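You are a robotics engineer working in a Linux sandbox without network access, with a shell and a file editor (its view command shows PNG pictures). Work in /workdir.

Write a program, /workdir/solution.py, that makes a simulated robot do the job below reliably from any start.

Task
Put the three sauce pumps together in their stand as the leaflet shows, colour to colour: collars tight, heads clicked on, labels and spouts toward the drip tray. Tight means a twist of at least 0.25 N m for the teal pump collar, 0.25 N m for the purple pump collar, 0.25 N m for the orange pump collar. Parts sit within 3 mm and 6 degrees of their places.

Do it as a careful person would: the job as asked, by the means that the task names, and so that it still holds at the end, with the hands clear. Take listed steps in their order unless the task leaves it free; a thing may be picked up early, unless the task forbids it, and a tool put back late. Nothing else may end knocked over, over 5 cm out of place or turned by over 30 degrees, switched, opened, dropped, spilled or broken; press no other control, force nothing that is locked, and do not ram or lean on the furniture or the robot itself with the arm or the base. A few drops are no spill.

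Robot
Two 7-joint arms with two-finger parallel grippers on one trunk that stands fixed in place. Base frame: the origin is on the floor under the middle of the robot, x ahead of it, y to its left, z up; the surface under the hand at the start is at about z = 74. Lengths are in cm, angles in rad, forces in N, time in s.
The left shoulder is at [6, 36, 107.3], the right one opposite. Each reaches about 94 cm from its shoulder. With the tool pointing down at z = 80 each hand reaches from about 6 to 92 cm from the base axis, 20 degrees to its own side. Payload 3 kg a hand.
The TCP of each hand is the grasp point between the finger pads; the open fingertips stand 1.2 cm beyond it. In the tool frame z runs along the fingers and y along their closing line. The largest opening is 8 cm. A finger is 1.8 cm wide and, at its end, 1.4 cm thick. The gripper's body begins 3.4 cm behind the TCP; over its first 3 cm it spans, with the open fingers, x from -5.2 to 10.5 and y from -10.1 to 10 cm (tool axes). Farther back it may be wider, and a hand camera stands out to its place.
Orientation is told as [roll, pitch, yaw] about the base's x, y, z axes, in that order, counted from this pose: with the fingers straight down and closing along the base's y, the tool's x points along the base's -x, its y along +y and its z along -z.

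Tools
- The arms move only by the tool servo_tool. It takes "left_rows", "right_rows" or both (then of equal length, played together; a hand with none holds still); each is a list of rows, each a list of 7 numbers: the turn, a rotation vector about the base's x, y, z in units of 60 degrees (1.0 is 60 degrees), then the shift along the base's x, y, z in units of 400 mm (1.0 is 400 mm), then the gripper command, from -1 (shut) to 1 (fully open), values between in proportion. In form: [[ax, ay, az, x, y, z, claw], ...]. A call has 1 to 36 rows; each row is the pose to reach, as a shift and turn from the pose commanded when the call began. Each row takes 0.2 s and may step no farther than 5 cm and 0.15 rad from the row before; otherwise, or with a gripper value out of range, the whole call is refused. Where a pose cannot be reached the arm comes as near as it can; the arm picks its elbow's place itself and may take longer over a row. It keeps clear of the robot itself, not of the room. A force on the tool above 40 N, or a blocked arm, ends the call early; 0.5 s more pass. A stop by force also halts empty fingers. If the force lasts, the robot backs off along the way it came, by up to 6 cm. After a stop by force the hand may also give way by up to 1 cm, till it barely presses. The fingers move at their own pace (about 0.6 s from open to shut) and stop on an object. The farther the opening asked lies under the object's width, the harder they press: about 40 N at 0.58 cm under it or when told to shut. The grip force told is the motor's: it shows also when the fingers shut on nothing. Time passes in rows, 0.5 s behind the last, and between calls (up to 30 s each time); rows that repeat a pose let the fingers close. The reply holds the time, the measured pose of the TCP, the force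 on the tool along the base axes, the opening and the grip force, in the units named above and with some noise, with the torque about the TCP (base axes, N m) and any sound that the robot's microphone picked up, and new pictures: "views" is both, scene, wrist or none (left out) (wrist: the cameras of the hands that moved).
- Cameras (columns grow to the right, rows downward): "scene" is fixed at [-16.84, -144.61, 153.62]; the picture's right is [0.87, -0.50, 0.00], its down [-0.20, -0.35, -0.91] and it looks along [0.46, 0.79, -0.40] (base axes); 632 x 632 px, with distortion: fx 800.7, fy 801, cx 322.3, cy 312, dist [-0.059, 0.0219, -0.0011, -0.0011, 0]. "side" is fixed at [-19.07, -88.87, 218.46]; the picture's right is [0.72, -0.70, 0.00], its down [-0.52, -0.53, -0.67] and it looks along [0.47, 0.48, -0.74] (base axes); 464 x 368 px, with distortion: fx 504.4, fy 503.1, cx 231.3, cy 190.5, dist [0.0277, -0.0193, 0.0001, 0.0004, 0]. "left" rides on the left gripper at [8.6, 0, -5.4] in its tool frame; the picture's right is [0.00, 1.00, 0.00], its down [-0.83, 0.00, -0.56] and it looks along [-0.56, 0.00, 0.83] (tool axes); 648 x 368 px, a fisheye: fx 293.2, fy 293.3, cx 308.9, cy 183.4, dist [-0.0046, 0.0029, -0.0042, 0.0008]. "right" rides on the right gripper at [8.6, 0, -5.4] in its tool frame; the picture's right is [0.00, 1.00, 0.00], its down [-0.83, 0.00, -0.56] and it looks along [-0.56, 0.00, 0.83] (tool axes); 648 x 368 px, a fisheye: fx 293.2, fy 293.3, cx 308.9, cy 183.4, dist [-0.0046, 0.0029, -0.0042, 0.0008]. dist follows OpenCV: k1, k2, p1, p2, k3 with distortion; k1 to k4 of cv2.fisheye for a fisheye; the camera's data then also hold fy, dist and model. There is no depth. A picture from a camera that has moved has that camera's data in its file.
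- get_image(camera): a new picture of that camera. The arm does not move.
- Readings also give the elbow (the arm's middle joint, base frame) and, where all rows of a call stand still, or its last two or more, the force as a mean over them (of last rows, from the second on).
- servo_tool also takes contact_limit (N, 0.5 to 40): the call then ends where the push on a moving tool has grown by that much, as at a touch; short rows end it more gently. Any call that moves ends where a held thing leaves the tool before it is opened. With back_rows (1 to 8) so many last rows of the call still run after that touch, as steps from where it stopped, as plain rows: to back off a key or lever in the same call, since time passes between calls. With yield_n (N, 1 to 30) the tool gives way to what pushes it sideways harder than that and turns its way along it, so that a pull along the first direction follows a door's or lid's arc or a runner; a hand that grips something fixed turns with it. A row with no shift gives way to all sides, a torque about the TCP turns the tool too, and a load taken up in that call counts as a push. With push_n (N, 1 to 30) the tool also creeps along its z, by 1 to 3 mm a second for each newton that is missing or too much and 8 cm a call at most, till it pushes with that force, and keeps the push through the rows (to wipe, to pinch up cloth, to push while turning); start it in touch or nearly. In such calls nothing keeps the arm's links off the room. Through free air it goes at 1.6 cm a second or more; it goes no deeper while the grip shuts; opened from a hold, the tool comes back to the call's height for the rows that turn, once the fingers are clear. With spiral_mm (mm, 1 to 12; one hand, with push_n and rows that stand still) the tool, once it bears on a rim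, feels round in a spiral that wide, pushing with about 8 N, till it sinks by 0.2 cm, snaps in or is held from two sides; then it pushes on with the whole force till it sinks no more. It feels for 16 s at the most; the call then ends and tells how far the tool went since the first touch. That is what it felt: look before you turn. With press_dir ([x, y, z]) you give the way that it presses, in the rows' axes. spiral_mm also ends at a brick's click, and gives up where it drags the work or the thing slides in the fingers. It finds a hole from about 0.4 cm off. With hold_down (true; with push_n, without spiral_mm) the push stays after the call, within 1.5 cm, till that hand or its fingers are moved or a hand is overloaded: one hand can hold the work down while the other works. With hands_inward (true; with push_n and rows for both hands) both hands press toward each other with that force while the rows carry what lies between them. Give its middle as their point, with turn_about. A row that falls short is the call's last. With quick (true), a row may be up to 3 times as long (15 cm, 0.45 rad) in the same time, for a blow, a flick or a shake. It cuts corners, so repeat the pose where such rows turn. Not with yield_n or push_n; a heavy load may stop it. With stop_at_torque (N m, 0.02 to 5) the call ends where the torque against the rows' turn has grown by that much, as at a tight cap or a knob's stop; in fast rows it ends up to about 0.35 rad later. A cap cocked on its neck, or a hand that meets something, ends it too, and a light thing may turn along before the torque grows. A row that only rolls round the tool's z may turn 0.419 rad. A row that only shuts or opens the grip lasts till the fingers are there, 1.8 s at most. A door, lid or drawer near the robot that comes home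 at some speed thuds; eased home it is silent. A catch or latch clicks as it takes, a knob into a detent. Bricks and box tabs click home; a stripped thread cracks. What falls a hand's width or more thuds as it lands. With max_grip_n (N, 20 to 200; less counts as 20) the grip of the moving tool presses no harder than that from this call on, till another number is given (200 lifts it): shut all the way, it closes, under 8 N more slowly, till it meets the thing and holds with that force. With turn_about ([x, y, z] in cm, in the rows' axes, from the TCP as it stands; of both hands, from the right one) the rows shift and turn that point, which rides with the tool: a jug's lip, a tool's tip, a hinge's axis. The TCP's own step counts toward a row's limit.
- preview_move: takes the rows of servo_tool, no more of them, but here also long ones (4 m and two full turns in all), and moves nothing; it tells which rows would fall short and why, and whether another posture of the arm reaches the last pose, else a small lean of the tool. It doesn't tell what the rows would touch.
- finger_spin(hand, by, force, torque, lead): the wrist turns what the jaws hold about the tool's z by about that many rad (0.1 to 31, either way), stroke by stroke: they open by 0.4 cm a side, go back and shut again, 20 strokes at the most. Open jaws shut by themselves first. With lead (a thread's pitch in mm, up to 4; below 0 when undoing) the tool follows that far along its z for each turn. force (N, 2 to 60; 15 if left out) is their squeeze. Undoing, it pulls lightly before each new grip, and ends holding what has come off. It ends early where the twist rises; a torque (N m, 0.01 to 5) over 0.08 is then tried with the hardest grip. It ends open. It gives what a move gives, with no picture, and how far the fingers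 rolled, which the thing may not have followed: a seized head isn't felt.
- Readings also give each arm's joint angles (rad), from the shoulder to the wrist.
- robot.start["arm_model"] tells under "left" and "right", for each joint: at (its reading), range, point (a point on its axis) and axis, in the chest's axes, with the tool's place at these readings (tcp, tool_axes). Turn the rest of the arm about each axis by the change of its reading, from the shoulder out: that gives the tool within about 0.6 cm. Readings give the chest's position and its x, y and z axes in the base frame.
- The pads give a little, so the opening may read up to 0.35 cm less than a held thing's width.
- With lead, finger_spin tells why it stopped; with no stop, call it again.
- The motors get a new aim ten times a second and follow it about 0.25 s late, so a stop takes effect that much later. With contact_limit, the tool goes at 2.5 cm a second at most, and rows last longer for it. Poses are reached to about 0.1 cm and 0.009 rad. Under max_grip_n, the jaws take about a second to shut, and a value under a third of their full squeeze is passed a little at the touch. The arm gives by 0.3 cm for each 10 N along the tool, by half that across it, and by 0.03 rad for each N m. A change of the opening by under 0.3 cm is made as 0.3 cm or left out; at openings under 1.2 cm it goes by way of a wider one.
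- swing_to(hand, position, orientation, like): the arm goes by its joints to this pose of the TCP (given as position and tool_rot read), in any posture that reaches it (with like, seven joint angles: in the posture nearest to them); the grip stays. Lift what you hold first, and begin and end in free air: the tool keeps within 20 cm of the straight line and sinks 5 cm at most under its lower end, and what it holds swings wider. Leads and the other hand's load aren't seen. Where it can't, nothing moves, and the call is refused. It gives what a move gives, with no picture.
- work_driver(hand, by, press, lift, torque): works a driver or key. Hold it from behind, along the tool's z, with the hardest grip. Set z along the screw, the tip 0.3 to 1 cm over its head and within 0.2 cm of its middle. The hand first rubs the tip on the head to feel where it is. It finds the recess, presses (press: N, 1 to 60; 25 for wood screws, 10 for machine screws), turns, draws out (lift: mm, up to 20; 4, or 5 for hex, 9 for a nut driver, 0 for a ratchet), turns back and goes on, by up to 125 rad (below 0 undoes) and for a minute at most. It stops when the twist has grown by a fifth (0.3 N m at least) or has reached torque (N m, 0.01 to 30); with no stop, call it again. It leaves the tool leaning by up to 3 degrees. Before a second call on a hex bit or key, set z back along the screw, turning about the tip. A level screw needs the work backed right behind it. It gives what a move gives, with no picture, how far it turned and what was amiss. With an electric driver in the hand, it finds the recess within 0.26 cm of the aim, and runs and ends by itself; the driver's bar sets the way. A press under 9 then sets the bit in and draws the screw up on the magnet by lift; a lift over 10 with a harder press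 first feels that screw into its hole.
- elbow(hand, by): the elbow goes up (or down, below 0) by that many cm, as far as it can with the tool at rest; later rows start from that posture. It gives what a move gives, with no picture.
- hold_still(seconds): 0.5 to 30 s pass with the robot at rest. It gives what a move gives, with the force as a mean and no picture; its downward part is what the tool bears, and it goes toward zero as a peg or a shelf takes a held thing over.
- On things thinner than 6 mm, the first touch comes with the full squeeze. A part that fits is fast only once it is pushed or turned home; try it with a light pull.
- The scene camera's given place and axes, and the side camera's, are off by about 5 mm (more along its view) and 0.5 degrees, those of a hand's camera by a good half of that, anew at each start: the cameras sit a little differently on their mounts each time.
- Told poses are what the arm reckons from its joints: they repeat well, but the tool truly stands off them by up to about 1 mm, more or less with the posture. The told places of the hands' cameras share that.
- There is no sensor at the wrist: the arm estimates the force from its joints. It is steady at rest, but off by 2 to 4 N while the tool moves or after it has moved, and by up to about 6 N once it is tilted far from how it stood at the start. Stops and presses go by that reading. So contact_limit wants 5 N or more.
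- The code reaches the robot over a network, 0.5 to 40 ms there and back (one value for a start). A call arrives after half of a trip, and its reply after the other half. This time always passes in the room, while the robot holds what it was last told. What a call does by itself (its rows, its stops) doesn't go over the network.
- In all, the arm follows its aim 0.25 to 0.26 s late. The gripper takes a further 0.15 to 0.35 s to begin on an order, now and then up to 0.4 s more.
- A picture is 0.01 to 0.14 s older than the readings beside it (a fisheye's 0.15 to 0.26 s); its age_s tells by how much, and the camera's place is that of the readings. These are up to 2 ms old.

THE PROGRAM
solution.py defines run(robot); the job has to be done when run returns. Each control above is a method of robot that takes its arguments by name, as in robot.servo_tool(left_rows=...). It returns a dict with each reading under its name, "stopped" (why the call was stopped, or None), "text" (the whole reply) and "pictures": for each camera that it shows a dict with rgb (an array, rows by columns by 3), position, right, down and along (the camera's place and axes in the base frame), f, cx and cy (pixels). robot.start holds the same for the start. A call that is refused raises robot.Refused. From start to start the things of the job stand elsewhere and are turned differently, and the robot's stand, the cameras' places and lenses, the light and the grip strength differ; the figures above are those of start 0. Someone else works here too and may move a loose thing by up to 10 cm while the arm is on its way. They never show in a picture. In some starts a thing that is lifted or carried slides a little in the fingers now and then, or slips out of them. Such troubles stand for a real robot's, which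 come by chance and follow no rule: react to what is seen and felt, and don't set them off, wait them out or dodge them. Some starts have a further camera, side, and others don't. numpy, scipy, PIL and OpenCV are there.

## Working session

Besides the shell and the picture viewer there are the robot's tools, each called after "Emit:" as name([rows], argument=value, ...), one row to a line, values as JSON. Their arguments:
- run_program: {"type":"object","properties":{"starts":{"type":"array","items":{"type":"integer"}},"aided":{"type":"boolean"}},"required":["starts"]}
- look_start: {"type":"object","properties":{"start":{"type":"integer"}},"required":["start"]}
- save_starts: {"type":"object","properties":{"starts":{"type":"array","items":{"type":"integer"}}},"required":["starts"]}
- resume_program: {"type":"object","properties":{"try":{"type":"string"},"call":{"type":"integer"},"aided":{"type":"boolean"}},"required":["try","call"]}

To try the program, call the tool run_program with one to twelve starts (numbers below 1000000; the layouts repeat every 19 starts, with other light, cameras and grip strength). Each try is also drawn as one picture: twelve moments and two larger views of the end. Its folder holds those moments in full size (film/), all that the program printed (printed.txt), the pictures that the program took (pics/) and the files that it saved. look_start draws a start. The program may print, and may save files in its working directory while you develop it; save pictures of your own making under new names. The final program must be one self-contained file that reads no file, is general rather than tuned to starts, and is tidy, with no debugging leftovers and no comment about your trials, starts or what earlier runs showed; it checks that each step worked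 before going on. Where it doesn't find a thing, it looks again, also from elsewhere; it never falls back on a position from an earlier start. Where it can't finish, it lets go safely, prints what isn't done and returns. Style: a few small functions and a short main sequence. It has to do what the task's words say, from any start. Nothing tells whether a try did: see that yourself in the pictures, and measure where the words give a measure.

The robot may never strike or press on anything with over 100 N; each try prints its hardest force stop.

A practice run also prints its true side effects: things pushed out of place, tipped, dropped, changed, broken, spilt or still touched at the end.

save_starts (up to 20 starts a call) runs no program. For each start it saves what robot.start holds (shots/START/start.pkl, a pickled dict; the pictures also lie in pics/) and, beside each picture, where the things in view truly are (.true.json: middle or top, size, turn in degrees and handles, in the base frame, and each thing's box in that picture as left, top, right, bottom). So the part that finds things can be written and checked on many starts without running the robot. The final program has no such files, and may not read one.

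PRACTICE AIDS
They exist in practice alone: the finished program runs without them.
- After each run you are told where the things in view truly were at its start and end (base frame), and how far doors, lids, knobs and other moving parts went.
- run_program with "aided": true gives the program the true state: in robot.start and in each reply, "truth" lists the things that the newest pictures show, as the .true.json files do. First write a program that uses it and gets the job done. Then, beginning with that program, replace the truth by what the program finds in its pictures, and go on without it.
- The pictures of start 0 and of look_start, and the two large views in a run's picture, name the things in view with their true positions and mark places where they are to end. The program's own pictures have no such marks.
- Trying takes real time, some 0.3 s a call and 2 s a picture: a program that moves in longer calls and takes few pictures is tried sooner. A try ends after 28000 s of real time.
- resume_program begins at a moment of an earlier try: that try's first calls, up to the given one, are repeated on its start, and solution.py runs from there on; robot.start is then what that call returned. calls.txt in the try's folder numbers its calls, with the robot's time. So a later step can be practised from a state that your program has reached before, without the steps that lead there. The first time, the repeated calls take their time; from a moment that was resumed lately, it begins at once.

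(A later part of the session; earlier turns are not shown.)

```bash
cd /workdir && cat src/c_search.py src/d_arm.py src/e_scene.py
```

```text
# ---------------------------------------------------------------- searching

class Volume:
    """How much each cell of a box of space looks like one stuff, over all the pictures that show it."""

    def __init__(self, views, name, low, high, step):
        self.low, self.step, self.taken = np.asarray(low, float), step, []
        axes = [np.arange(a, b, step) for a, b in zip(low, high)]
        self.points = np.stack(np.meshgrid(*axes, indexing='ij'), -1)
        total, count = 0.0, 0.0
        for view in views:
            values, seen = view.sample(name, self.points.reshape(len(axes[0]), -1, 3))
            total, count = total + values * seen, count + seen
        self.cells = (total / (np.maximum(count, min(3, len(views))) + .3)).reshape(self.points.shape[:3])

    def erase(self, thing, margin):
        local = carry(inverse(thing.pose), self.points)
        near = ((local > thing.solid.low - margin) & (local < thing.solid.high + margin)).all(-1)
        near[near] = thing.solid.distance(local[near]) < margin
        self.cells[near] = 0
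        self.taken.append(thing)

    def vacant(self, points):
        """Whether the points lie, for the most part, outside the things that are known already."""
        return all((t.solid.distance(carry(inverse(t.pose), points)) < 0).mean() < .25 for t in self.taken)

    def match(self, solid, probes, weights, turns, size, count, highest):
        """Poses that fill the cells well, best first; their lowest point is at most that high over the table."""
        blob = ndimage.gaussian_filter(self.cells, size / self.step, mode='nearest')
        blob -= .8 * ndimage.gaussian_filter(blob, np.array([2, 2, 0]) * size / self.step, mode='nearest')
        places = np.array(np.unravel_index(np.argsort(-blob, axis=None)[:12 * count], blob.shape)).T
        middle = probes[weights > 0].mean(0)
        pad = int(np.linalg.norm(probes - middle, axis=1).max() / self.step) + 2
        cells = np.pad(self.cells, pad)
        strides = np.array(cells.strides) // cells.itemsize
        found = []
        for index, turned in enumerate(turns):
            lowest = self.low[2] + places[:, 2] * self.step + carry(turned, solid.corners - middle)[:, 2].min() - TABLE
            chosen = places[(lowest > -1) & (lowest < highest)][:count]
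            reach = np.rint(carry(turned, probes - middle) / self.step).astype(int) @ strides
            scores = cells.ravel()[((chosen + pad) @ strides)[:, None] + reach] @ weights
            found.append(np.c_[scores, np.full(len(chosen), index), self.low + chosen * self.step])
        found = np.concatenate(found)
        return (shift(*row[2:]) @ turns[int(row[1])] @ shift(*-middle) for row in found[np.argsort(-found[:, 0])[:20000]])


def probes_of(solid, step, skin, level=None):
    """Points inside a shape, which count for it, and points in a shell around it, which count against it."""
    points = solid.lattice(step, 2 * skin)
    if level:
        points[:, 2] = level
    distance = solid.distance(points)
    inside, around = points[distance < 0], points[(distance > skin) & (distance < 2 * skin)]
    inside, around = (p[np.random.default_rng(0).permutation(len(p))[:120]] for p in (inside, around))
    return np.r_[inside, around], np.r_[np.full(len(inside), 1 / len(inside)), np.full(len(around), -.7 / len(around))]


def tipped(tilts, rolls):
    """Turns that tip a thing over each way by each tilt, rolled about its own axis."""
    return [turn('zyz', a, t, r) for t in tilts for a in range(0, 360, 12 if t > 45 else 40) for r in rolls]


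RIM_PROBES = np.r_[box([-2.3, 2.3], np.arange(-10, 10.1, 1), [1.4]), box(np.arange(-2, 2.1, .5), [-11, 11], [1.4])]
SEARCH = {  # cell size, probes with their weights, upright headings, other turns, blur and number of the places tried
    'stand': (.7, probes_of(SOLIDS['stand'], 1, 1, 1.3), range(0, 360, 5), [], 4, 3000),
    'tray': (.4, (RIM_PROBES, np.full(len(RIM_PROBES), 1 / len(RIM_PROBES))), range(0, 180, 3),
             [turn('zxy', a, *t) for a in range(0, 180, 3) for t in ((-6, 0), (6, 0), (0, -14), (0, 14))], 2.5, 9000),
    'bottle': (.7, probes_of(SOLIDS['bottle'], .7, .7), range(0, 90, 10), tipped((5, 30, 65, 90), (0, 45)), 2, 1500),
    'collar': (.4, probes_of(SOLIDS['collar'], .35, .5), [0], tipped((5, 30, 60, 90), [0]), .8, 500),
    'head': (.35, probes_of(SOLIDS['head'], .25, .5), range(0, 360, 6), tipped((90,), (90, 270)) + tipped((10, 170), (0, 180)), 1, 900),
    'tube': (.35, probes_of(Solid(BOSS), .2, .4), [0], tipped((5, 45, 90), [0]), .5, 600)}


def distinct(poses, solid, count):
    """The first few poses that differ in the space they fill, and no more than three about any one place."""
    chosen, marks, middle = [], solid.corners[::5], solid.corners.mean(0)
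    places, reach = np.zeros((0, 3)), .35 * (solid.high - solid.low).max()
    for pose in poses:
        near = np.flatnonzero(np.linalg.norm(places - carry(pose, middle), axis=1) < reach)
        if len(near) < 3 and all(solid.distance(carry(inverse(chosen[k]) @ pose, marks)).max() > .7 for k in near):
            chosen.append(pose)
            places = np.r_[places, [carry(pose, middle)]]
            if len(chosen) == count:
                break
    return chosen


def rested(thing, pose):
    """The pose set flat on the floor that it is near, and how it is then free to move; None if it is not near one."""
    axis = np.abs(pose[2, :3]).argmax()
    up = pose[:3, axis] * np.sign(pose[2, axis])
    flat = pose.copy()
    flat[:3, :3] = spin(unit(np.cross(up, [0, 0, 1])) * np.arccos(min(up[2], 1)))[:3, :3] @ pose[:3, :3]
    middle = thing.solid.corners.mean(0)
    flat[:3, 3] += carry(pose, middle) - carry(flat, middle)
    gaps = [floor - carry(flat, thing.solid.corners)[:, 2].min() for floor in (TABLE, TABLE + BOARD)]
    if thing.kind == 'tube':
        gaps = [TABLE + RACK_TOP - flat[2, 3]]
    gap = min(gaps, key=abs)
    if up[2] > .95 and abs(gap) < .9 and (axis == 2 or thing.kind == 'bottle'):
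        level = np.arange(3) == axis
        return shift(z=gap) @ flat, spread(np.where(level, .01, 1), np.where(level, 20, .1))


def refine(thing, pose, views, rough=False, reaches=(8, 5, 3, 2, 2)):
    """The support and pose of the best fit nearby; lying flat on a floor is the likelier."""
    looks = thing.looks(rough)
    free = fit(looks, pose, views, spread(1, 15), reaches)
    found = [(support(looks, free, views) - .04, free)]
    resting = rested(thing, free) or rested(thing, pose)
    if resting:
        flat = fit(looks, resting[0], views, resting[1], reaches)
        found.append((support(looks, flat, views), flat))
    return max(found, key=first)


def variants(thing, pose):
    """Poses that a fit may have mistaken for this one."""
    middle = shift(*(thing.solid.low + thing.solid.high) / 2)
    turns = [turn(axis, angle) for axis in 'xy' for angle in (-9, 9)] + [shift(z=-.4), shift(z=.4)]
    turns += {'bottle': [turn('z', 30), turn('z', -30)] + [shift(z=z) @ turn('x', 180) for z in (-1, -2.2)],
              'stand': [turn('z', 180)]}.get(thing.kind, [])
    return [pose @ middle @ t @ inverse(middle) for t in turns]


def search(thing, views, low, high, others):
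    """The support and pose of the thing's best match in that box of space."""
    step, (probes, weights), headings, other_turns, size, places = SEARCH[thing.kind]
    volume = Volume(views, thing.looks(True)[0][0], low, high, step)
    for other in others:
        volume.erase(other, .6)
    highest = 3.3 if thing.kind in ('stand', 'tray', 'bottle') else 20
    poses = [pose for turns, count in (([turn('z', a) for a in headings], 8), (other_turns, 9)) if turns
             for pose in distinct(volume.match(thing.solid, probes, weights, turns, size, places, highest), thing.solid, count)]
    found = [refine(thing, pose, views, True, (12, 8, 8, 5, 3, 2)) for pose in poses]
    best = max([pair for pair in found if volume.vacant(carry(pair[1], probes[weights > 0]))] or [(0, poses[0])], key=first)
    for _ in range(2 if tilt(best[1]) > 1 or best[0] < .6 else 0):
        best = max([best] + [refine(thing, pose, views, True) for pose in variants(thing, best[1])], key=first)
    return best


def read_label(pose, views):
    """For a bottle: how well a label shows, its colour, and the pose turned so that the label faces -x."""
    found = [(0.0, None, pose)]
    patch = box([-2.62], np.linspace(-1.6, 1.6, 7), np.linspace(3.6, 7.6, 9))
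    for quarter in range(0, 360, 90):
        turned = pose @ turn('z', quarter)
        for colour in COLOURS:
            samples = [view.sample(colour, carry(turned, patch)[None]) for view in views if faces(turned, view)]
            shown = sum(np.minimum(values * 2.5, 1)[seen].sum() for values, seen in samples)
            found.append((shown / (sum(seen.sum() for _, seen in samples) + 15), colour, turned))
    return max(found, key=first)


# ---------------------------------------------------------------- arms

class Trouble(Exception):
    """A step did not go as planned."""


def skin(pieces, step):
    """Points all over the faces of convex pieces."""
    weights = np.array([(u, v, 40 - u - v) for u in range(41) for v in range(41 - u)]) / 40
    points = np.concatenate([weights @ face for piece in pieces for face in piece[ConvexHull(piece).simplices]])
    points = np.r_[np.concatenate(pieces), points]
    return points[np.unique(np.rint(points / step), axis=0, return_index=True)[1]]


FINGER_SKIN = skin(FINGER, .5)
BODY_SKIN = np.r_[skin(PALM, .8), skin(WRIST, 1.6)]


def hand_skin(opening):
    finger = FINGER_SKIN + [0, opening / 2, 0]
    return np.r_[finger, finger * [1, -1, 1], BODY_SKIN]


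def clearance(points, things, most=2.0):
    """How far the points keep from the table and from these things, counted up to `most`."""
    least = min(most, points[:, 2].min() - TABLE)
    for thing in things:
        local = carry(inverse(thing.pose), points)
        near = local[((local > thing.solid.low - least) & (local < thing.solid.high + least)).all(1)]
        if len(near):
            least = min(least, thing.solid.distance(near).min())
        if least <= 0:
            break
    return least


class Load:
    """A part in a hand."""

    def __init__(self, part, grasp, hold, width):
        self.part, self.grasp, self.width = part, grasp, width
        self.hold = hold                # its pose in the tool's axes
        self.origin = part.pose         # where it was taken from


class Arm:
    def __init__(self, robot, name):
        self.robot, self.name, self.side = robot, name, 1 if name == 'left' else -1
        self.shoulder = np.array([6, 36 * self.side, 107.3])
        self.home = shift(45, 48 * self.side, 105) @ tool()
        self.mount = np.eye(4)          # the camera's true seat, from its told one
        self.stand = None               # the stand's pose as this arm reckons it
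        self.opening = 8.0              # the opening asked of the fingers
        self.load = None
        self.read(robot.start)

    def read(self, reply):
        self.pose = shift(*reply[self.name + '_position']) @ turn('zyx', *np.degrees(reply[self.name + '_tool_rot'][::-1])) @ tool()
        self.width = reply[self.name + '_gripper_width']
        self.force = np.array(reply[self.name + '_ft_force'])
        return reply

    def look(self):
        return View(self.robot.get_image(camera=self.name)['pictures'][self.name], self)

    def split(self, pose):
        """The tool's swing away from straight down, its yaw within the wrist's range, and the middle of that range."""
        up = -pose[:3, 2]
        swing = unit(np.array([-up[1], up[0], 0])) * np.arccos(np.clip(up[2], -1, 1))
        out = pose[:3, 3] + WRIST_BACK * up - self.shoulder
        middle = np.degrees(np.arctan2(out[1], out[0])) - 45 * self.side
        return swing, (heading(spin(-swing) @ pose @ tool()) - middle + 180) % 360 - 180 + middle, middle

    def spare(self, pose):
        """How many cm of reach the arm has left at this pose; below 0 it doesn't get there."""
        out = carry(pose, [0, 0, -WRIST_BACK]) - self.shoulder
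        along = out @ pose[:3, 2]
        _, yaw, middle = self.split(pose)
        return min(71 - np.hypot(along, np.sqrt(out @ out - along ** 2) - 8.8), (152 - abs(yaw - middle)) / 5)

    def line(self, start, goal, step):
        """The poses from start to goal, one for each row."""
        (swing0, yaw0, _), (swing1, yaw1, _) = self.split(start), self.split(goal)
        way = goal[:3, 3] - start[:3, 3]
        angle = np.radians(abs(yaw1 - yaw0)) + np.linalg.norm(swing1 - swing0)
        count = int(max(np.linalg.norm(way) / step, angle / min(.12, step / 12))) + 1
        return [shift(*start[:3, 3] + t * way) @ spin(swing0 + t * (swing1 - swing0)) @ tool(yaw0 + t * (yaw1 - yaw0))
                for t in np.arange(1, count + 1) / count]

    def call(self, control, **arguments):
        """Use one of the robot's controls, and see that the load is still there afterwards."""
        try:
            reply = self.read(getattr(self.robot, control)(**arguments))
        except self.robot.Refused as refusal:
            raise Trouble(f'{self.name} arm: {refusal}') from None
        if self.load and self.width < self.load.width / 2:
            lost, self.load = self.load, None
            lost.part.pose = self.pose @ lost.hold
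            raise Trouble(f'the {lost.part} slipped out of the fingers')
        return reply

    def servo(self, poses, **options):
        rows = [[*rotvec(pose @ inverse(self.pose)) / np.radians(60), *(pose - self.pose)[:3, 3] / 40, self.opening / 4 - 1]
                for pose in poses]
        return self.call('servo_tool', **{self.name + '_rows': rows}, views='none', **options)

    def follow(self, poses, **options):
        """Go through the poses in as many calls as it takes; tell what stopped the arm, if anything did."""
        while poses:
            turns = [np.linalg.norm(rotvec(pose @ inverse(self.pose))) > 2.8 for pose in poses[:36]]
            count = turns.index(True) if any(turns) else len(turns)
            stopped = self.servo(poses[:count], **options)['stopped']
            if stopped:
                return stopped
            miss = offset(self.pose, poses[count - 1])
            if not options and (np.linalg.norm(miss[:3]) > .3 or np.linalg.norm(miss[3:]) > .02):
                self.servo(self.line(self.pose, poses[count - 1], 2) + [poses[count - 1]] * 2)
                miss = offset(self.pose, poses[count - 1])
                if np.linalg.norm(miss[:3]) > .5 or np.linalg.norm(miss[3:]) > .035:
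                    return 'the arm fell short'
            poses = poses[count:]

    def move(self, *goals, step=4.0):
        """Go through free air by straight lines, and come to rest."""
        poses = [self.pose]
        for goal in goals:
            poses += self.line(poses[-1], goal, step)
        stopped = self.follow(poses[1:] + poses[-1:] * 2)
        if stopped:
            raise Trouble(f'{self.name} arm: {stopped}')

    def feel(self, goal, limit, beyond=0.0, step=.3):
        """Go straight to the goal, or that far below it, till something pushes back; tell the height left."""
        stopped = self.follow(self.line(self.pose, shift(z=-beyond) @ goal, step), contact_limit=limit)
        log('   feel', round(self.pose[2, 3] - goal[2, 3], 2), self.force, (stopped or '')[:60])
        return self.pose[2, 3] - goal[2, 3]

    def lifted(self, pose):
        """The pose, raised as far as the hand and its load need to pass over everything."""
        points = hand_skin(self.opening if self.load is None else self.width)
        if self.load:
            points = np.r_[points, carry(self.load.hold, self.load.part.solid.corners)]
        return shift(z=max(0, CRUISE - carry(pose, points)[:, 2].min())) @ pose

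    def travel(self, goal):
        """Go up, across and down."""
        across = [self.lifted(pose) for pose in [self.pose] + self.line(self.pose, goal, 3.2)]
        if np.hypot(*(goal - self.pose)[:2, 3]) < 1 and np.linalg.norm(offset(self.pose, goal)[3:]) < .15:
            across = []
        self.move(*across, goal)

    def grip(self, opening, force=200):
        self.opening = min(opening, 8.0)
        self.servo([self.pose], max_grip_n=force)


# ---------------------------------------------------------------- the scene

AROUND = (180, 108, 36, -36, -108)
FOUND = {'stand': .55, 'tray': .5, 'bottle': .48, 'tube': .4, 'collar': .62, 'head': .62}


class Scene:
    def __init__(self, robot):
        self.right, self.left = self.arms = Arm(robot, 'right'), Arm(robot, 'left')
        self.stand, self.rack, self.leaflet = Thing('stand'), Thing('rack'), Thing('leaflet')
        self.parts = [Thing('tray')] + [Thing('bottle') for _ in COLOURS]
        self.parts += [Thing(kind, colour) for kind in ('tube', 'collar', 'head') for colour in COLOURS]

    def every(self, *kinds):
        return [part for kind in kinds for part in self.parts if part.kind == kind]

    def part(self, kind, colour):
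        return next(part for part in self.every(kind) if part.colour == colour)

    def known(self, but=None):
        return [t for t in (self.stand, self.rack, self.leaflet, *self.parts) if t.pose is not None and t is not but]

    def seat(self, part, stand=None):
        """Where the part belongs."""
        x, y = (-3.55, 0) if part.kind == 'tray' else (3.1, POCKET_Y[part.colour])
        return (self.stand.pose if stand is None else stand) @ shift(x, y, SEAT_Z[part.kind])

    def at_seat(self, part, above=.3, aside=.4, lean=4.5, askew=4.0):
        """Whether the part is seen to be where it belongs, within these bounds in cm and degrees."""
        if not part.views or part.kind == 'bottle' and not part.labelled:
            return False
        miss, period = inverse(self.seat(part, part.views[-1].arm.stand)) @ part.pose, SYMMETRY[part.kind]
        twist = abs((heading(miss) + period / 2) % period - period / 2) if period > 90 else 0
        return np.hypot(*miss[:2, 3]) < aside and -.4 < miss[2, 3] < above and tilt(miss) < lean and twist <= askew

    def perched(self, part):
        """Whether a collar or head is on its pump, so that it needs no more than fastening."""
        return part.kind in REST and self.at_seat(part, REST[part.kind] + .45, .5, 9, 180)

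    def use(self, arm):
        """Get the other arm out of the way."""
        for other in self.arms:
            if other is not arm and np.linalg.norm(offset(other.pose, other.home)[:3]) > 2:
                other.travel(other.home)
        return arm

    def viewpoint(self, arm, target, azimuth, distance):
        """A pose from which the camera looks down at the target, from that side as far as the arm gets there."""
        for elevation, aside in itertools.product((56, 64, 72, 80, 90), (0, 30, -30)):
            camera = carry(shift(*target) @ turn('zy', azimuth + aside, -elevation), [distance, 0, 0])
            pose = arm.lifted(shift(*camera) @ tool(azimuth + aside + 180, 60 - elevation) @ shift(*-CAMERA))
            if arm.spare(pose) > 1 and clearance(carry(pose, hand_skin(8)), self.known()) > 1.5:
                return pose

    def survey(self, target, distance, azimuths, arm=None):
        """Pictures of a place from several sides."""
        arm = arm or (self.left if target[1] > 0 else self.right)
        poses = [self.viewpoint(arm, target, azimuth, distance) for azimuth in azimuths]
        poses = sorted((pose for pose in poses if pose is not None), key=lambda pose: arm.split(pose)[1])
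        if not poses:
            raise Trouble('no view of that place is within reach')
        if arm.split(arm.pose)[1] > arm.split(poses[len(poses) // 2])[1]:
            poses.reverse()
        if not arm.load:
            arm.opening = 8.0
        views = []
        for pose in poses:
            self.use(arm).travel(pose)
            views.append(arm.look())
        return views

    def find_stand(self, views):
        for centre in ((65, 0), (65, 25), (65, -25), None):
            score, pose = search(self.stand, views, [35, -50, TABLE + .6], [95, 50, TABLE + 2.1], [])
            log('stand', round(score, 2), err(self.stand, pose))
            if score > FOUND['stand']:
                self.stand.pose = shift(*pose[:2, 3], TABLE) @ turn('z', heading(pose))
                return
            if centre:
                views = self.survey([*centre, TABLE], 36, (180, 130, -130))
        raise Trouble('the stand is not to be seen')

    def calibrate(self, arm):
        views = self.survey(self.stand.middle, 24, (180, 100, -100, 20 * arm.side), arm)
        self.stand.pose = arm.stand = levelled(calibrate(self.stand, arm, views))
        log('calibrated', arm.name, err(self.stand), offset(np.eye(4), arm.mount) * [1, 1, 1, 57, 57, 57], support(self.stand.looks(), self.stand.pose, views))

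    def match(self, part, views, centre, radius):
        top = {'tray': 4.5, 'bottle': 13.5, 'tube': 15}.get(part.kind, 6)
        if np.linalg.norm(centre[:2] - self.stand.middle[:2]) < radius + 8:
            top = max(top, SEAT_Z[part.kind] + part.solid.high[2] + 1)
        return search(part, views, [*centre[:2] - radius, TABLE], [*centre[:2] + radius, TABLE + top], self.known(part))

    def scan(self, parts, centre, radius):
        """Look for the parts around that place, and again from nearer where a match is doubtful."""
        views = self.survey([*centre[:2], TABLE + 4], 18 + .65 * radius, AROUND)
        for part in parts:
            shown, (score, pose) = views, self.match(part, views, centre, radius)
            log('scan', part, round(score, 2), err(part, pose))
            if FOUND[part.kind] * .6 < score and (score < FOUND[part.kind] + .1 or tilt(pose) > 3):
                middle = carry(pose, part.solid.corners.mean(0))
                shown = self.survey(middle, 24, (180, 90, 0, -90))
                score, pose = self.match(part, shown, middle, 4 + (part.solid.high - part.solid.low).max() / 2)
                log('  near', part, round(score, 2), err(part, pose))
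            if score > FOUND[part.kind]:
                part.pose, part.views = pose, shown

    def inspect(self, part, views):
        """Refit a part near its last pose; tell whether the pictures show it there."""
        score, pose = refine(part, part.pose, views)
        log('inspect', part, round(score, 2), err(part, pose))
        part.pose, part.views = (pose, views) if score > FOUND[part.kind] else (part.pose, [])
        return bool(part.views)

    def find(self, part):
        """Look where the part was last, then around that place, then all over the table."""
        places = [(carry(self.stand.pose, [x, y, 0]), 26) for x, y in ((-6, 0), (-2, 32), (-2, -30), (-25, 20), (-25, -20))]
        if part.pose is not None:
            if np.linalg.norm((part.pose - self.stand.pose)[:2, 3]) < 11 and part.pose[2, 3] < TABLE + SEAT_Z[part.kind] + 2:
                if self.inspect(part, self.survey(part.middle, 22, (180, 110, -110))):
                    return
            last = part.middle
            places = [(last, 14 + 9 * (part.kind == 'tray'))] + sorted(places, key=lambda p: np.linalg.norm(p[0] - last))
        part.pose, part.labelled = None, False
        for centre, radius in places:
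            self.scan([part], centre, radius)
            if part.views:
                return
        raise Trouble(f'the {part} is not to be seen')

    def identify(self, bottle):
        """Find the bottle's label, looking at each of its sides if need be."""
        score, colour, pose = read_label(bottle.pose, bottle.views)
        if score < .55:
            bottle.views = bottle.views + self.survey(bottle.middle, 22, heading(bottle.pose) + np.arange(0, 360, 90))
            score, colour, pose = read_label(refine(bottle, bottle.pose, bottle.views, True)[1], bottle.views)
        log('label', colour, round(score, 2))
        namesakes = [other for other in self.every('bottle') if other is not bottle and other.colour == colour]
        if score > .3 and not any(other.seated for other in namesakes):
            for other in namesakes:
                other.colour, other.pose, other.views, other.labelled = bottle.colour, None, [], False
            bottle.colour, bottle.pose, bottle.labelled = colour, pose, True

    def place_rack(self):
        """The rack stands under the tubes that hang in it."""
        tubes = [tube.pose[:3, 3] for tube in self.every('tube') if tube.views and tube.pose[2, 3] > TABLE + 9]
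        if len(tubes) > 1:
            dx, dy, _ = np.linalg.svd(tubes - np.mean(tubes, axis=0))[2][0]
            self.rack.pose = shift(*np.mean(tubes, axis=0)) @ turn('z', np.degrees(np.arctan2(dy, dx)) - 90)

    def explore(self, start):
        """Find the stand, and with each hand's camera the parts on its side of the stand."""
        self.find_stand([View(start['pictures'][arm.name], arm) for arm in self.arms])
        self.leaflet.pose = self.stand.pose
        self.calibrate(self.right)
        self.scan(self.every('collar', 'head', 'tube'), carry(self.stand.pose, [0, -30, 0]), 22)
        self.place_rack()
        self.calibrate(self.left)
        self.scan(self.every('bottle', 'tray'), carry(self.stand.pose, [-2, 32, 0]), 26)
        for bottle in self.every('bottle'):
            if bottle.views:
                self.identify(bottle)
```

```bash
cd /workdir && cat src/f_plan.py src/g_steps.py
```

```text
# ---------------------------------------------------------------- planning

Grasp = namedtuple('Grasp', 'pose width opening cost')
Plan = namedtuple('Plan', 'cost arm grasp goal')


def pinch(tip, yaw, pitch, aside=0.0):
    """The tool over a thing's axis, or that far to the camera's side of it, with the fingertips at that height."""
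    height = tip + 1.2 * np.cos(np.radians(pitch)) + .9 * np.sin(np.radians(abs(pitch)))
    return turn('z', yaw) @ shift(-aside, 0, height) @ tool(0, pitch)


FASTENING = {   # square on, as turning and pressing want it
    'collar': [Grasp(pinch(1.2, yaw, 0), 3.9, 5.2, 0) for yaw in range(0, 360, 15)],
    'head': [Grasp(pinch(1.2, yaw, 0), 2.55, 4.0, 0) for yaw in (0, 180)]}
GRASPS = {
    'tray': [Grasp(turn('z', wall) @ shift(-2.3, y) @ pinch(.68, yaw, 0), .3, 2.4, abs(y))
             for wall in (0, 180) for y in (0, 2, -2, 4, -4) for yaw in (90, -90)],
    'bottle': [Grasp(shift(z=7.9) @ tool(yaw, pitch), 5.2, 6.6, abs(pitch) / 40 + (yaw != 0) * .3)
               for yaw in range(0, 360, 90) for pitch in (0, 10, -10, 20, -20, 30, -30, 45, -45, 55, -55, 65, -65)],
    'tube': [Grasp(pinch(.45, yaw, pitch), 1.3, 3.0, abs(pitch) / 30)
             for yaw in range(0, 360, 15) for pitch in (0, 10, 20, 30, 45, -45, 60)],
    'collar': FASTENING['collar'] + [
        Grasp(pinch(.8, yaw, pitch, aside), 3.9, 5.2, .7 + abs(pitch) / 30 + aside) for yaw in range(0, 360, 15)
        for pitch, aside in ((12, 0), (12, .4), (20, 0), (20, .4), (28, 0), (28, .4), (-15, 0), (-30, 0), (-45, 0), (45, 0))],
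    'head': [Grasp(pinch(1.2 if pitch == 0 else 1, back + side * yaw, pitch, aside * (1 if back else -1)), 2.55, 4.0,
                   abs(pitch) / 20 + yaw / 60 + 3 * aside)
             for back in (0, 180) for yaw, aside in ((0, 0), (15, 0), (30, 0), (45, .25), (62, .75)) for side in (1, -1)
             for pitch in (0, 12, 22, -15, -30)]}


def effort(arm, part, place, grasp, obstacles):
    """How awkward it is for the hand to get at the part in that place, and away; infinite where it can't."""
    pose = place @ grasp.pose
    spare = min(arm.spare(pose), arm.spare(shift(z=max(CRUISE + 6 - pose[2, 3], 6)) @ pose))
    if spare < 0:
        return np.inf
    hand = hand_skin(grasp.opening)
    points = np.concatenate([carry(backed(pose, way), hand) for way in (0, 1.5, 3, 5.5, 9)])
    if clearance(points, [Thing(part.kind, pose=place)], .05) < 0 and part.kind != 'tray':
        return np.inf
    if pose[2, 2] > -.99:
        points = np.concatenate([points] + [carry(shift(z=z) @ pose, hand) for z in (2.5, 5, 9)])
    room = clearance(points, [thing for thing in obstacles if np.hypot(*(thing.middle - pose[:3, 3])[:2]) < 45])
    room = min(room, carry(pose, BODY_SKIN)[:, 2].min() - TABLE - BOARD)
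    if room < .1:
        return np.inf
    swing, yaw, middle = arm.split(pose)
    return .6 / room + 4 / (spare + 1) + ((yaw - middle - 25 * arm.side) / 130) ** 2 + 2 * swing @ swing


def plan(scene, part, goals, grasps):
    """The easiest way to take the part where it lies and to set it down at one of the goals, or None."""
    plans, obstacles = [], scene.known(part)
    for arm in scene.arms:
        efforts = {}
        for grasp in grasps:
            taking = grasp.cost + effort(arm, part, part.pose, grasp, obstacles)
            for goal in goals if taking < np.inf else ():
                key = ((goal @ grasp.pose).round(2) + 0).tobytes()
                if key not in efforts:
                    efforts[key] = effort(arm, part, goal, grasp, obstacles)
                plans.append(Plan(taking + efforts[key], arm, grasp, goal))
    return min((option for option in plans if option.cost < np.inf), key=first, default=None)


def plan_seating(scene, part):
    return plan(scene, part, [scene.seat(part) @ turn('z', yaw) for yaw in range(0, 360, SYMMETRY[part.kind])], GRASPS[part.kind])


def plan_fastening(scene, part):
    return plan(scene, part, [part.pose if part.kind == 'collar' else scene.seat(part)], FASTENING[part.kind])


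def plan_staging(scene, part):
    """Stand the part on the bare table in front of the stand, where both hands can get at it."""
    if part.kind == 'tube':
        return None
    spots = [scene.stand.pose @ shift(x, y) for x in (-19, -23) for y in (0, -4, 4, -9, 9)]
    around = rod(2.5, 2.6, 5)
    spot = max(spots, key=lambda spot: min(7, *(thing.solid.distance(carry(inverse(thing.pose) @ spot, around)).min()
                                                for thing in scene.known(part))))
    headings = (0, 180) if part.kind == 'tray' else range(0, 360, 30)
    return plan(scene, part, [spot @ turn('z', yaw) for yaw in headings], GRASPS[part.kind])


def hemmed_in(scene, part):
    """Whether the hands could hardly get at a loose collar or head once the bottles stand in the stand."""
    later = [Thing(kind, colour, scene.seat(Thing(kind, colour))) for kind in ('bottle', 'tube') for colour in COLOURS]
    obstacles = later + [thing for thing in scene.known(part) if thing.kind not in ('bottle', 'tube')]
    return min(grasp.cost + effort(arm, part, part.pose, grasp, obstacles) for arm in scene.arms for grasp in GRASPS[part.kind]) > 4


# ---------------------------------------------------------------- handling

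def confirm(part, view):
    """Refit a loose part with one more picture, which has to show it where it was."""
    looks, pivot = part.looks(), shift(*part.middle)
    fresh = fit(looks, part.pose, [view], spread([1, 1, .02], [.1, .1, 10]), pivot=pivot)
    scores = [support(looks, pose, [view]) for pose in (part.pose, fresh)]
    moved = np.linalg.norm(carry(fresh @ inverse(part.pose), part.middle) - part.middle)
    log('   confirm', np.round(scores, 2), round(moved, 2))
    if max(scores) < FOUND[part.kind] * .65 or moved > .6 and scores[1] > scores[0] + .15:
        part.views = []
        raise Trouble(f'the {part} is not where it was')
    part.views = part.views[-7:] + [view]
    part.pose = refine(part, part.pose, part.views, reaches=(5, 3, 2, 2))[1]
    log('   refit', err(part))


def take(scene, arm, part, grasp):
    """Close in on the part, looking twice on the way, and grip it."""
    scene.use(arm).opening = grasp.opening
    tips = carry(backed(part.pose @ grasp.pose, 3), np.concatenate(fingers(grasp.opening)))[:, 2].min()
    over = 3 + max(0, carry(part.pose, part.solid.corners)[:, 2].max() + 1.6 - tips)
    for way in (over + 7, over):
        arm.travel(backed(part.pose @ grasp.pose, way))
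        confirm(part, arm.look())
    goal, part.views = part.pose @ grasp.pose, []
    arm.move(backed(goal, over))
    for aim in [goal] if goal[2, 2] < -.99 else [backed(goal, 3), goal]:
        if arm.feel(aim, 8, step=.45) > .35:
            raise Trouble(f'the fingers met something over the {part}')
    arm.grip(0, 20 if part.kind == 'tube' else 45)
    log('   grip', arm.width, arm.force)
    if not max(grasp.width - .5, .08) < arm.width < grasp.width + .35:
        raise Trouble(f'the fingers missed the {part}')
    unsquared = offset(np.eye(4), inverse(arm.pose) @ part.pose @ grasp.pose) * [1, 0, 1, 0, 1, 0]
    arm.load = Load(part, grasp, nudged(np.eye(4), unsquared) @ inverse(grasp.pose), arm.width)


def sight_load(arm, view):
    """Measure how the part sits in the hand, where it may have slid or swung."""
    load, looks = arm.load, arm.load.part.looks()
    slides = [shift(z=z) @ turn('y', pitch) for z in (0, .5, 1.1) for pitch in (0, 8, -8, 18, -18)] + [shift(.6), shift(-.6)]
    found = []
    for index, slide in enumerate(slides):
        pose = fit(looks, arm.pose @ slide @ load.hold, [view], spread([.3, .1, .3], [1, 4, 1]), pivot=arm.pose)
        found.append((support(looks, pose, [view]) - .08 * (index > 0), inverse(arm.pose) @ pose))
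    score, hold = max(found, key=first)
    moved = np.linalg.norm(carry(hold, load.part.solid.corners) - carry(load.hold, load.part.solid.corners), axis=1).max()
    log('   in hand', round(found[0][0], 2), round(score, 2), round(moved, 2), offset(np.eye(4), hold @ inverse(load.hold)) * [1, 1, 1, 57, 57, 57], 'was', err(load.part, arm.pose @ load.hold), 'now', err(load.part, arm.pose @ hold))
    if score > FOUND[load.part.kind] * .6:
        load.hold = hold if moved > .4 else nudged(load.hold, offset(load.hold, hold) / 2)


def sight_seat(scene, part, view):
    """Where the part has to go, as this picture shows it."""
    stand = fit(scene.stand.looks(), view.arm.stand, [view], spread([.15, .15, .02], [.03, .03, .2]), (5, 3, 2, 2))
    log('   stand', round(support(scene.stand.looks(), stand, [view]), 2), err(scene.stand, stand))
    stand = shift(*stand[:2, 3], TABLE) @ turn('z', heading(stand))
    seat = scene.seat(part, stand)
    if part.kind in REST:
        under = scene.part('tube' if part.kind == 'collar' else 'collar', part.colour)
        pose = fit(under.looks(), scene.seat(under, stand), [view], spread([.15, .15, .03], .1), (5, 3, 2, 2))
        log('   under', round(support(under.looks(), pose, [view]), 2), err(under, pose))
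        seat[:2, 3] = pose[:2, 3]
    return seat


def withdraw(arm):
    """Open the fingers a little, and draw the hand away."""
    load, arm.load = arm.load, None
    if load:
        load.part.pose = arm.pose @ load.hold
    arm.grip(load.grasp.opening if load else arm.opening or max(arm.width + 1.3, 2.4))
    arm.move(backed(arm.pose, 3), arm.lifted(backed(arm.pose, 6)), step=2.5)


def let_go(arm):
    """Leave the part, and see where it has come to rest."""
    part = arm.load.part
    withdraw(arm)
    view = arm.look()
    pose = fit(part.looks(), part.pose, [view], spread([.2, .2, .1], [1.5, 1.5, 6]))
    score = support(part.looks(), pose, [view])
    log('   let go', round(score, 2), offset(part.pose, pose) * [1, 1, 1, 57, 57, 57], err(part, pose))
    if score > FOUND[part.kind] * .8:
        part.pose, part.views = pose, [view]


def put_down(arm, place):
    load = arm.load
    height = 3 + (ENTRY['tube'] if load.part.kind == 'tube' else 0)
    arm.travel(shift(z=height) @ place @ inverse(load.hold))
    sight_load(arm, arm.look())
    arm.move(shift(z=height - 1.5) @ place @ inverse(load.hold))
    arm.feel(place @ inverse(load.hold), 7, 1.0)
    let_go(arm)


def insert(scene, arm, twist):
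    """Bring the held part over its seat and lower it in, feeling round for the hole if it meets a rim."""
    load, part = arm.load, arm.load.part
    entry, rest = ENTRY[part.kind], REST.get(part.kind, 0)
    for _ in range(3):
        arm.travel(shift(z=entry + 1.6) @ scene.seat(part, arm.stand) @ twist @ inverse(load.hold))
        view = arm.look()
        sight_load(arm, view)
        goal = shift(z=rest) @ sight_seat(scene, part, view) @ twist @ inverse(load.hold)
        arm.move(shift(z=entry + .7 - rest) @ goal)
        gap = arm.feel(goal, 7, .7)
        if gap > .25:
            arm.servo([arm.pose] * 2, push_n=9, spiral_mm=4, press_dir=[0, 0, -1])
            gap = arm.feel(shift(z=goal[2, 3] - arm.pose[2, 3]) @ arm.pose, 7, .4)
        if gap <= .25:
            return
        arm.move(shift(z=entry + 1.6 - rest - gap) @ arm.pose, step=1.5)
    raise Trouble(f'the {part} does not go in')


def square(arm):
    """Whether the hand stands on the held collar's axis, as it must for turning it."""
    wanted = inverse(FASTENING['collar'][0].pose)[:3, 3]
    return tilt(arm.pose @ tool()) < 2.5 and (abs(arm.load.hold[:3, 3] - wanted) < [.25, .25, .4]).all()


def tighten(scene, arm):
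    """Screw the held collar down till it takes more than the twist asked for; back it off if it binds too high up."""
    load, arm.load = arm.load, None
    for _ in range(3):
        stopped = arm.call('finger_spin', hand=arm.name, by=20, force=20, torque=TWIST, lead=3.0)['stopped'] or ''
        gap = (arm.pose @ load.hold - scene.seat(load.part))[2, 3]
        log('   spin', stopped, arm.pose[:3, 3], round(gap, 2))
        if 'torque asked for' in stopped:
            load.part.fastened = True
            break
    arm.load = Load(load.part, load.grasp, inverse(arm.pose) @ scene.seat(load.part, arm.stand), 0)


def click(arm):
    """Press the held head down till it is heard to snap on."""
    for force in (20, 30):
        reply = arm.servo([arm.pose] * 14, push_n=force, press_dir=[0, 0, -1])
        log('   click', arm.pose[:3, 3], arm.force, reply['stopped'])
        if 'heard' in reply['text']:
            break
    arm.load.part.fastened = True
    arm.servo([arm.pose] * 2)
    log('   after', arm.pose[:3, 3], arm.force)
    if arm.force[2] > 6:
        arm.servo([shift(z=.055 * arm.force[2]) @ arm.pose] * 3)
        log('   eased', arm.pose[:3, 3], arm.force)


def seat(scene, part, way):
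    """Take the part to its seat, unless it is on it already, and fasten it if the grasp allows."""
    log('seat', part, way.arm.name, round(way.cost, 1), way.arm.split(part.pose @ way.grasp.pose)[:2], way.arm.split(way.goal @ way.grasp.pose)[:2])
    arm, perched = way.arm, scene.perched(part)
    take(scene, arm, part, way.grasp)
    if not perched:
        part.fastened = False
        insert(scene, arm, inverse(scene.seat(part)) @ way.goal)
    else:
        arm.move(shift(*part.pose[:3, 3]) @ turn('z', heading(way.goal)) @ inverse(arm.load.hold), step=1)
    if part.kind == 'collar' and (perched or square(arm)):
        tighten(scene, arm)
    if part.kind == 'head':
        click(arm)
    let_go(arm)


def stage(scene, part, way):
    """Stand the part where it is easier to get at."""
    if not way:
        raise Trouble(f'no hand can get at the {part}')
    log('stage', part, way.arm.name, round(way.cost, 1), way.arm.split(part.pose @ way.grasp.pose)[:2], way.goal[:3, 3])
    take(scene, way.arm, part, way.grasp)
    put_down(way.arm, way.goal)


def advance(scene, part):
    """Take the next step with this part."""
    if not part.views:
        return scene.find(part)
    if part.kind == 'bottle' and not part.labelled:
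        scene.identify(part)
    if len(part.views) < 3 and not scene.perched(part) and np.hypot(*(part.pose - scene.stand.pose)[:2, 3]) < 11:
        return scene.find(part)
    if scene.perched(part):
        way = plan_fastening(scene, part)
    else:
        way = plan_seating(scene, part) if part.kind != 'bottle' or part.labelled else None
    detour = plan_staging(scene, part) if not way or way.cost > 5.5 and not scene.perched(part) else None
    if way and not (detour and detour.cost < way.cost - 1.5):
        seat(scene, part, way)
    else:
        stage(scene, part, detour)


def recover(scene):
    """Put back what a hand holds, and draw the hands clear."""
    for arm in scene.arms:
        try:
            if arm.load:
                put_down(arm, arm.load.origin)
        except Trouble as trouble:
            print(trouble)
        try:
            if arm.load or arm.opening == 0 or arm.lifted(arm.pose)[2, 3] > arm.pose[2, 3] + .5:
                withdraw(arm)
        except Trouble as trouble:
            print(trouble)


def attempt(scene, step, *arguments):
    try:
        step(scene, *arguments)
    except Trouble as trouble:
        log('TROUBLE', trouble)
        print(trouble)
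        recover(scene)


def deliver(scene, part):
    """Go on with a part till it is seen in its place, and fast."""
    for _ in range(14):
        part.seated = scene.at_seat(part) and (part.fastened or part.kind not in REST)
        if part.seated:
            log('DONE', part, err(part))
            return
        attempt(scene, advance, part)


def clear_the_way(scene):
    """Collars and heads that the hands could not get at beside standing bottles are put aside first."""
    for part in scene.every('collar', 'head'):
        if part.views and hemmed_in(scene, part):
            attempt(scene, stage, part, plan_staging(scene, part))


def ready(scene, part):
    """Whether the parts that go under this one are in place."""
    below = list(SEAT_Z)[1:list(SEAT_Z).index(part.kind)]
    return all(any(other.seated and other.colour == part.colour for other in scene.every(kind)) for kind in below)


def assemble(scene):
    for kind in SEAT_Z:
        if kind == 'bottle':
            clear_the_way(scene)
        for part in sorted(scene.every(kind), key=lambda part: POCKET_Y.get(part.colour, np.inf)):
            if ready(scene, part):
                deliver(scene, part)


def review(scene):
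    """Look the finished stand over, and put right what has not stayed."""
    views = scene.survey(scene.stand.middle + [0, 0, 7], 27, (180, 135, -135))
    for part in scene.every('tray', 'collar', 'head'):
        if part.seated:
            scene.inspect(part, views)
            deliver(scene, part)


def park(scene):
    for arm in scene.arms:
        arm.travel(arm.home)


def run(robot):
    _note(robot.start)
    scene = Scene(robot)
    attempt(scene, Scene.explore, robot.start)
    if scene.stand.pose is not None:
        assemble(scene)
        attempt(scene, review)
    attempt(scene, park)
    undone = [str(part) for part in scene.parts if not part.seated]
    print('Not done: ' + ', '.join(undone) if undone else 'All three pumps stand assembled.')
```

```bash
cd /workdir && cat dev/hooks.py dev/brief.sh dev/ed.py dev/off.py dev/inhand.py dev/t11.py dev/plantest.py; ls dev runs | head -120
```

```text
# ---------------------------------------------------------------- DEV HOOKS
import pickle as _pk, time as _time, os as _os
np.set_printoptions(precision=2, suppress=True, linewidth=220)
_LOG = open('log.txt', 'w')
DEV = dict(n=0, truth={}, t=0.0, calls=0)
_view_init = View.__init__
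def _init(self, picture, arm):
    _view_init(self, picture, arm)
    DEV['n'] += 1; self.n = DEV['n']
    p = {k: v for k, v in picture.items() if k != 'rgb'}
    p.update(p=arm.pose[:3, 3].copy(), R=arm.pose[:3, :3].copy(), width=arm.width, hand=arm.name, mount=arm.mount.copy(), t=DEV['t'],
             truth=DEV.get('last'), load=str(arm.load.part) if arm.load else None, hold=arm.load.hold if arm.load else None)
    p['png'] = cv2.imencode('.png', np.asarray(picture['rgb']))[1]
    _os.makedirs('v', exist_ok=True)
    _pk.dump(p, open(f'v/{self.n:03d}.pkl', 'wb'))
View.__init__ = _init
def _note(reply):
    if reply.get('truth'):
        DEV['last'] = reply['truth']
        DEV['truth'].update({t['name']: t for t in reply['truth']})
def _look(self):
    reply = self.robot.get_image(camera=self.name); _note(reply); DEV['calls'] += 1
    return View(reply['pictures'][self.name], self)
Arm.look = _look
_read = Arm.read
def _read2(self, reply):
    _read(self, reply); DEV['t'] = reply['time']; DEV['calls'] += 1
    notes = [l[:200] for l in reply['text'].split('\n') if not l.startswith(('time', 'left_', 'right_', 'chest')) and 'joints allow' not in l and 'stops so far' not in l and 'changed by as much as was asked' not in l]
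    if notes or DEV.get('verbose'):
        log(f"      [{self.name} p={self.pose[:3, 3]} w={self.width} F={self.force}]", notes)
    return reply
Arm.read = _read2
NAMES = {'bottle': '{} tasting bottle', 'collar': '{} pump collar', 'head': '{} pump head', 'tube': '{} pump tube', 'tray': 'steel drip tray', 'stand': 'pump stand'}
MID = {'bottle': [0, 0, 5.4], 'collar': [0, 0, 1], 'head': [-2.35, 0, 1.3], 'tube': [0, 0, -2.4], 'tray': [0, 0, .8], 'stand': [0, 0, 1.5]}
def truth_pose(thing):
    t = DEV['truth'].get(NAMES[thing.kind].format(thing.colour))
    if t: return shift(*t['centre']) @ turn('z', t['yaw'] + 90) @ shift(*-np.array(MID[thing.kind]))
def err(thing, pose=None):
    pose = thing.pose if pose is None else pose
    t = DEV['truth'].get(NAMES[thing.kind].format(thing.colour))
    s = f"{carry(pose, MID[thing.kind])} yaw {heading(pose):.1f} tilt {tilt(pose):.1f}"
    if t:
        per = {'tray': 180, 'head': 360, 'bottle': 360, 'stand': 360}.get(thing.kind)
        dy = (heading(pose) - t['yaw'] - 90 + per / 2) % per - per / 2 if per else 0
        s += f" ERR {carry(pose, MID[thing.kind]) - t['centre']} yaw {dy:.1f} truetilt {t['tilt']}"
    return s
def log(*a):
    print(f"{DEV['t']:6.1f} c{DEV['calls'] - 2} v{DEV['n']}", *a, flush=True, file=_LOG)
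#!/bin/bash
# brief.sh RUN : the notable lines of a log
grep -E "TROUBLE|stage |heard|since the first|inspect|scan|near" runs/$1/log.txt | awk 'NR>13' | cut -c1-${2:-170} | uniq -f3 | head -${3:-40}
def edit(p,*pairs):
    p='/workdir/'+p; s=open(p).read()
    for a,b in pairs:
        assert a in s,(p,a)
        s=s.replace(a,b)
    open(p,'w').write(s)
def between(p,a,b,new):
    p='/workdir/'+p; s=open(p).read(); i=s.index(a); j=s.index(b,i) if b else len(s)
    open(p,'w').write(s[:i]+new+s[j:])
import pickle,sys,time,glob
for f in sorted(glob.glob('/workdir/src/[abc]_*.py')): exec(compile(open(f).read(),f,'exec'))
sys.path.insert(0,'/workdir'); from tools import tile
np.set_printoptions(precision=2,suppress=True,linewidth=220)
class FakeArm:
    def __init__(s): s.mount=np.eye(4)
def mkview(p,arm):
    arm.pose=shift(*p['p']); arm.pose[:3,:3]=p['R']; arm.width=p['width']
    v=View(p,arm); v.tag=p.get('tag'); return v
def survey(s):
    P=pickle.load(open(f'/workdir/data/survey{s}.pkl','rb'))
    arms={'left':FakeArm(),'right':FakeArm()}
    T={}
    for p in P:
        for t in p['truth']: T[t['name']]=t
    return [mkview(p,arms[p['hand']]) for p in P],arms,T
NAMES={'bottle':'{} tasting bottle','collar':'{} pump collar','head':'{} pump head','tube':'{} pump tube','tray':'steel drip tray','stand':'pump stand'}
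MID={'bottle':[0,0,5.4],'collar':[0,0,1],'head':[-2.35,0,1.3],'tube':[0,0,-2.4],'tray':[0,0,.8],'stand':[0,0,1.5]}
def true_pose(T,kind,colour=None):
    t=T[NAMES[kind].format(colour)]
    return shift(*t['centre'])@turn('z',t['yaw']+90)@shift(*-np.array(MID[kind])), t['tilt']
def draw(v,items,base=None,scale=2):
    im=v.rgb if base is None else cv2.cvtColor((v.channel(base)*255).astype(np.uint8),cv2.COLOR_GRAY2RGB)
    im=cv2.resize(im,None,fx=scale,fy=scale,interpolation=cv2.INTER_CUBIC)
    for looks,pose in items:
        P,N,d,w=edges(looks,pose,v,3)
        for uv,dd,ww in zip(v.project(P),d,w):
            cv2.circle(im,tuple(((uv+.5)*scale-.5).round().astype(int)),1,(0,255,0) if abs(dd)<1.5 and ww>.25 else (255,0,0),-1)
    return im
def loadv(folder,ns,arms=None,use_mount=False):
    """views saved by the dev hooks"""
    arms=arms or {'left':FakeArm(),'right':FakeArm()}; V=[]
    for n in ns:
        p=pickle.load(open(f'{folder}/v/{n:03d}.pkl','rb')); p['rgb']=cv2.imdecode(p['png'],1)
        v=mkview(p,arms[p['hand']]); v.n=n; v.p=p; v.T={t['name']:t for t in (p['truth'] or [])}; V.append(v)
        if use_mount: v.arm.mount=p['mount']
    return V,arms
exec(open('/workdir/dev/off.py').read())
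import os
def inhand(pattern):
    out=[]
    for r in sorted(glob.glob('runs/'+pattern)):
        for f in sorted(glob.glob(r+'/v/*.pkl')):
            p=pickle.load(open(f,'rb'))
            if p['load']:
                v=loadv(r,[int(f[-7:-4])],use_mount=True)[0][0]; v.run=r[-2:]
                *c,k=p['load'].split(); out.append((v,Thing(k,c[0] if c else None)))
    return out
exec(open('/workdir/dev/inhand.py').read())
D=[d for d in inhand('016*') if d[0].run!='64' and not (d[0].run=='60' and d[0].n==51) and d[1].kind!='tray']
def sight(v,th,hold,doubt,trust,bleed,pen):
    looks=th.looks(); at=v.tool
    slides=[shift(z=z)@turn('y',p) for z in (0,.5,1.1) for p in (0,8,-8)]+([turn('z',a) for a in (-9,9)] if th.kind=='head' else [])
    d=doubt.copy()
    if th.kind=='head': d[5]=np.radians(6)
    found=[]
    for i,s in enumerate(slides):
        p=fit(looks,at@s@hold,[v],d,(10,8,5,4,3),pivot=at,trust=trust,bleed=bleed)
        found.append((support(looks,p,[v])-pen*(i>0),inverse(at)@p))
    return max(found,key=first)[1]
for name,args in eval(sys.argv[1]).items():
    out={}
    for v,th in D:
        h=v.p['hold']; foot=[0,0,-8.8] if th.kind=='tube' else [0,0,0]
        for j,s in enumerate([np.eye(4),shift(z=-.5),turn('y',7),turn('y',-7)@shift(z=-.3)]):
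            g=sight(v,th,s@h,*args); e=(carry(v.tool@g,foot)-carry(v.tool@h,foot))
            out.setdefault((th.kind,j),[]).append([np.hypot(*e[:2]),abs(e[2]),np.degrees(np.linalg.norm(offset(h,g)[3:5]))])
    print(name)
    for k in ('bottle','tube','collar','head'): print('  ',k,*[f"{np.median(out[k,j],0)}<{np.percentile(out[k,j],90,axis=0)}" for j in range(4)])
import pickle,glob,sys,time
for f in sorted(glob.glob('/workdir/src/[a-g]_*.py')): exec(compile(open(f).read(),f,'exec'))
np.set_printoptions(precision=2,suppress=True,linewidth=220)
NAMES={'bottle':'{} tasting bottle','collar':'{} pump collar','head':'{} pump head','tube':'{} pump tube','tray':'steel drip tray','stand':'pump stand'}
MID={'bottle':[0,0,5.4],'collar':[0,0,1],'head':[-2.35,0,1.3],'tube':[0,0,-2.4],'tray':[0,0,.8],'stand':[0,0,1.5]}
def tp(T,th):
    t=T[NAMES[th.kind].format(th.colour)]
    c=np.array(t['centre']); R=turn('z',t['yaw']+90)
    if t['tilt']>2:
        S=np.array(T['pump stand']['centre']); rel=c-S
        if th.kind=='collar': R=turn('x',-t['tilt'] if rel[1]>-30 else t['tilt'])
        if th.kind=='bottle': R=turn('x',-t['tilt'] if rel[1]>30 else t['tilt'])@turn('z',90)
        if th.kind=='tray': R=R
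        if th.kind=='head': R=turn('x',-90)@turn('z',180)
    return shift(*c)@R@shift(*-np.array(MID[th.kind]))
class R: pass
for s in (eval(sys.argv[1]) if len(sys.argv)>1 else range(19)):
    T=pickle.load(open(f'/workdir/data/truth{s}.pkl','rb')); r=R(); r.start=pickle.load(open(f'/workdir/shots/{s}/start.pkl','rb'))
    sc=Scene(r); t0=time.time()
    for b,c in zip(sc.every('bottle'),COLOURS): b.colour=c
    for th in [sc.stand]+sc.parts: th.pose=tp(T,th); th.views=[1]
    sc.leaflet.pose=sc.stand.pose; sc.place_rack(); out=[]
    def desc(part,w):
        a=w.arm; p0=a.split(part.pose@w.grasp.pose); p1=a.split(w.goal@w.grasp.pose)
        return f"{a.name[0]}{w.cost:.1f}({p0[1]:.0f}/{np.degrees(np.linalg.norm(p0[0])):.0f}>{p1[1]:.0f}/{np.degrees(np.linalg.norm(p1[0])):.0f})"
    def stg(part):
        w=plan_staging(sc,part)
        if not w: out.append(f'{part.kind[:2]}{(part.colour or " ")[0]} NOSTAGE'); return False
        out.append(f'{part.kind[:2]}{(part.colour or " ")[0]} stage '+desc(part,w)); part.pose=w.goal; return True
    for k,part in enumerate(sc.parts):
        if k==1:
            bottles=[Thing('bottle',pose=sc.seat(Thing('bottle',c))) for c in COLOURS]
            for q in sc.every('collar','head'):
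                if hemmed_in(sc,q): out.append('early'); stg(q)
        w=plan_seating(sc,part)
        d=plan_staging(sc,part) if not w or w.cost>5.5 else None
        if (not w or d and d.cost<w.cost-1.5) and stg(part): w=plan_seating(sc,part)
        out.append(f'{part.kind[:2]}{(part.colour or " ")[0]} '+(desc(part,w) if w else 'FAIL')); part.pose=sc.seat(part)
    out=[o for o in out if 'stage' in o or 'FAIL' in o or 'NOS' in o or o=='early' or float(o.split()[-1][1:].split('(')[0])>5.3]
    print(s,' | '.join(out),f'{time.time()-t0:.0f}s',flush=True)
dev:
ba.py
base.py
brief.sh
ed.py
ex1.py
ex2.py
ex3.py
ex4.py
ex5.py
ex6.py
ex7.py
ex8.py
ex9.py
geo.py
hooks.py
inhand.py
m1.py
m2.py
m3.py
meas.py
off.py
plantest.py
st1.py
t1.py
t10.py
t11.py
t2.py
t3.py
t4.py
t5.py
t6.py
t7.py
t8.py
t9.py

runs:
002_start7
003_start0
004_start0
005_start0
006_start0
007_start0
008_start0
009_start0
010_start0
011_start21
011_start22
011_start25
011_start26
012_start19
012_start20
012_start23
012_start24
012_start27
012_start28
012_start29
012_start30
012_start31
012_start32
012_start33
012_start34
013_start35
013_start36
013_start37
014_start41
014_start44
015_start38
015_start43
015_start56
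016_start57
016_start58
016_start59
016_start60
016_start61
016_start64
```

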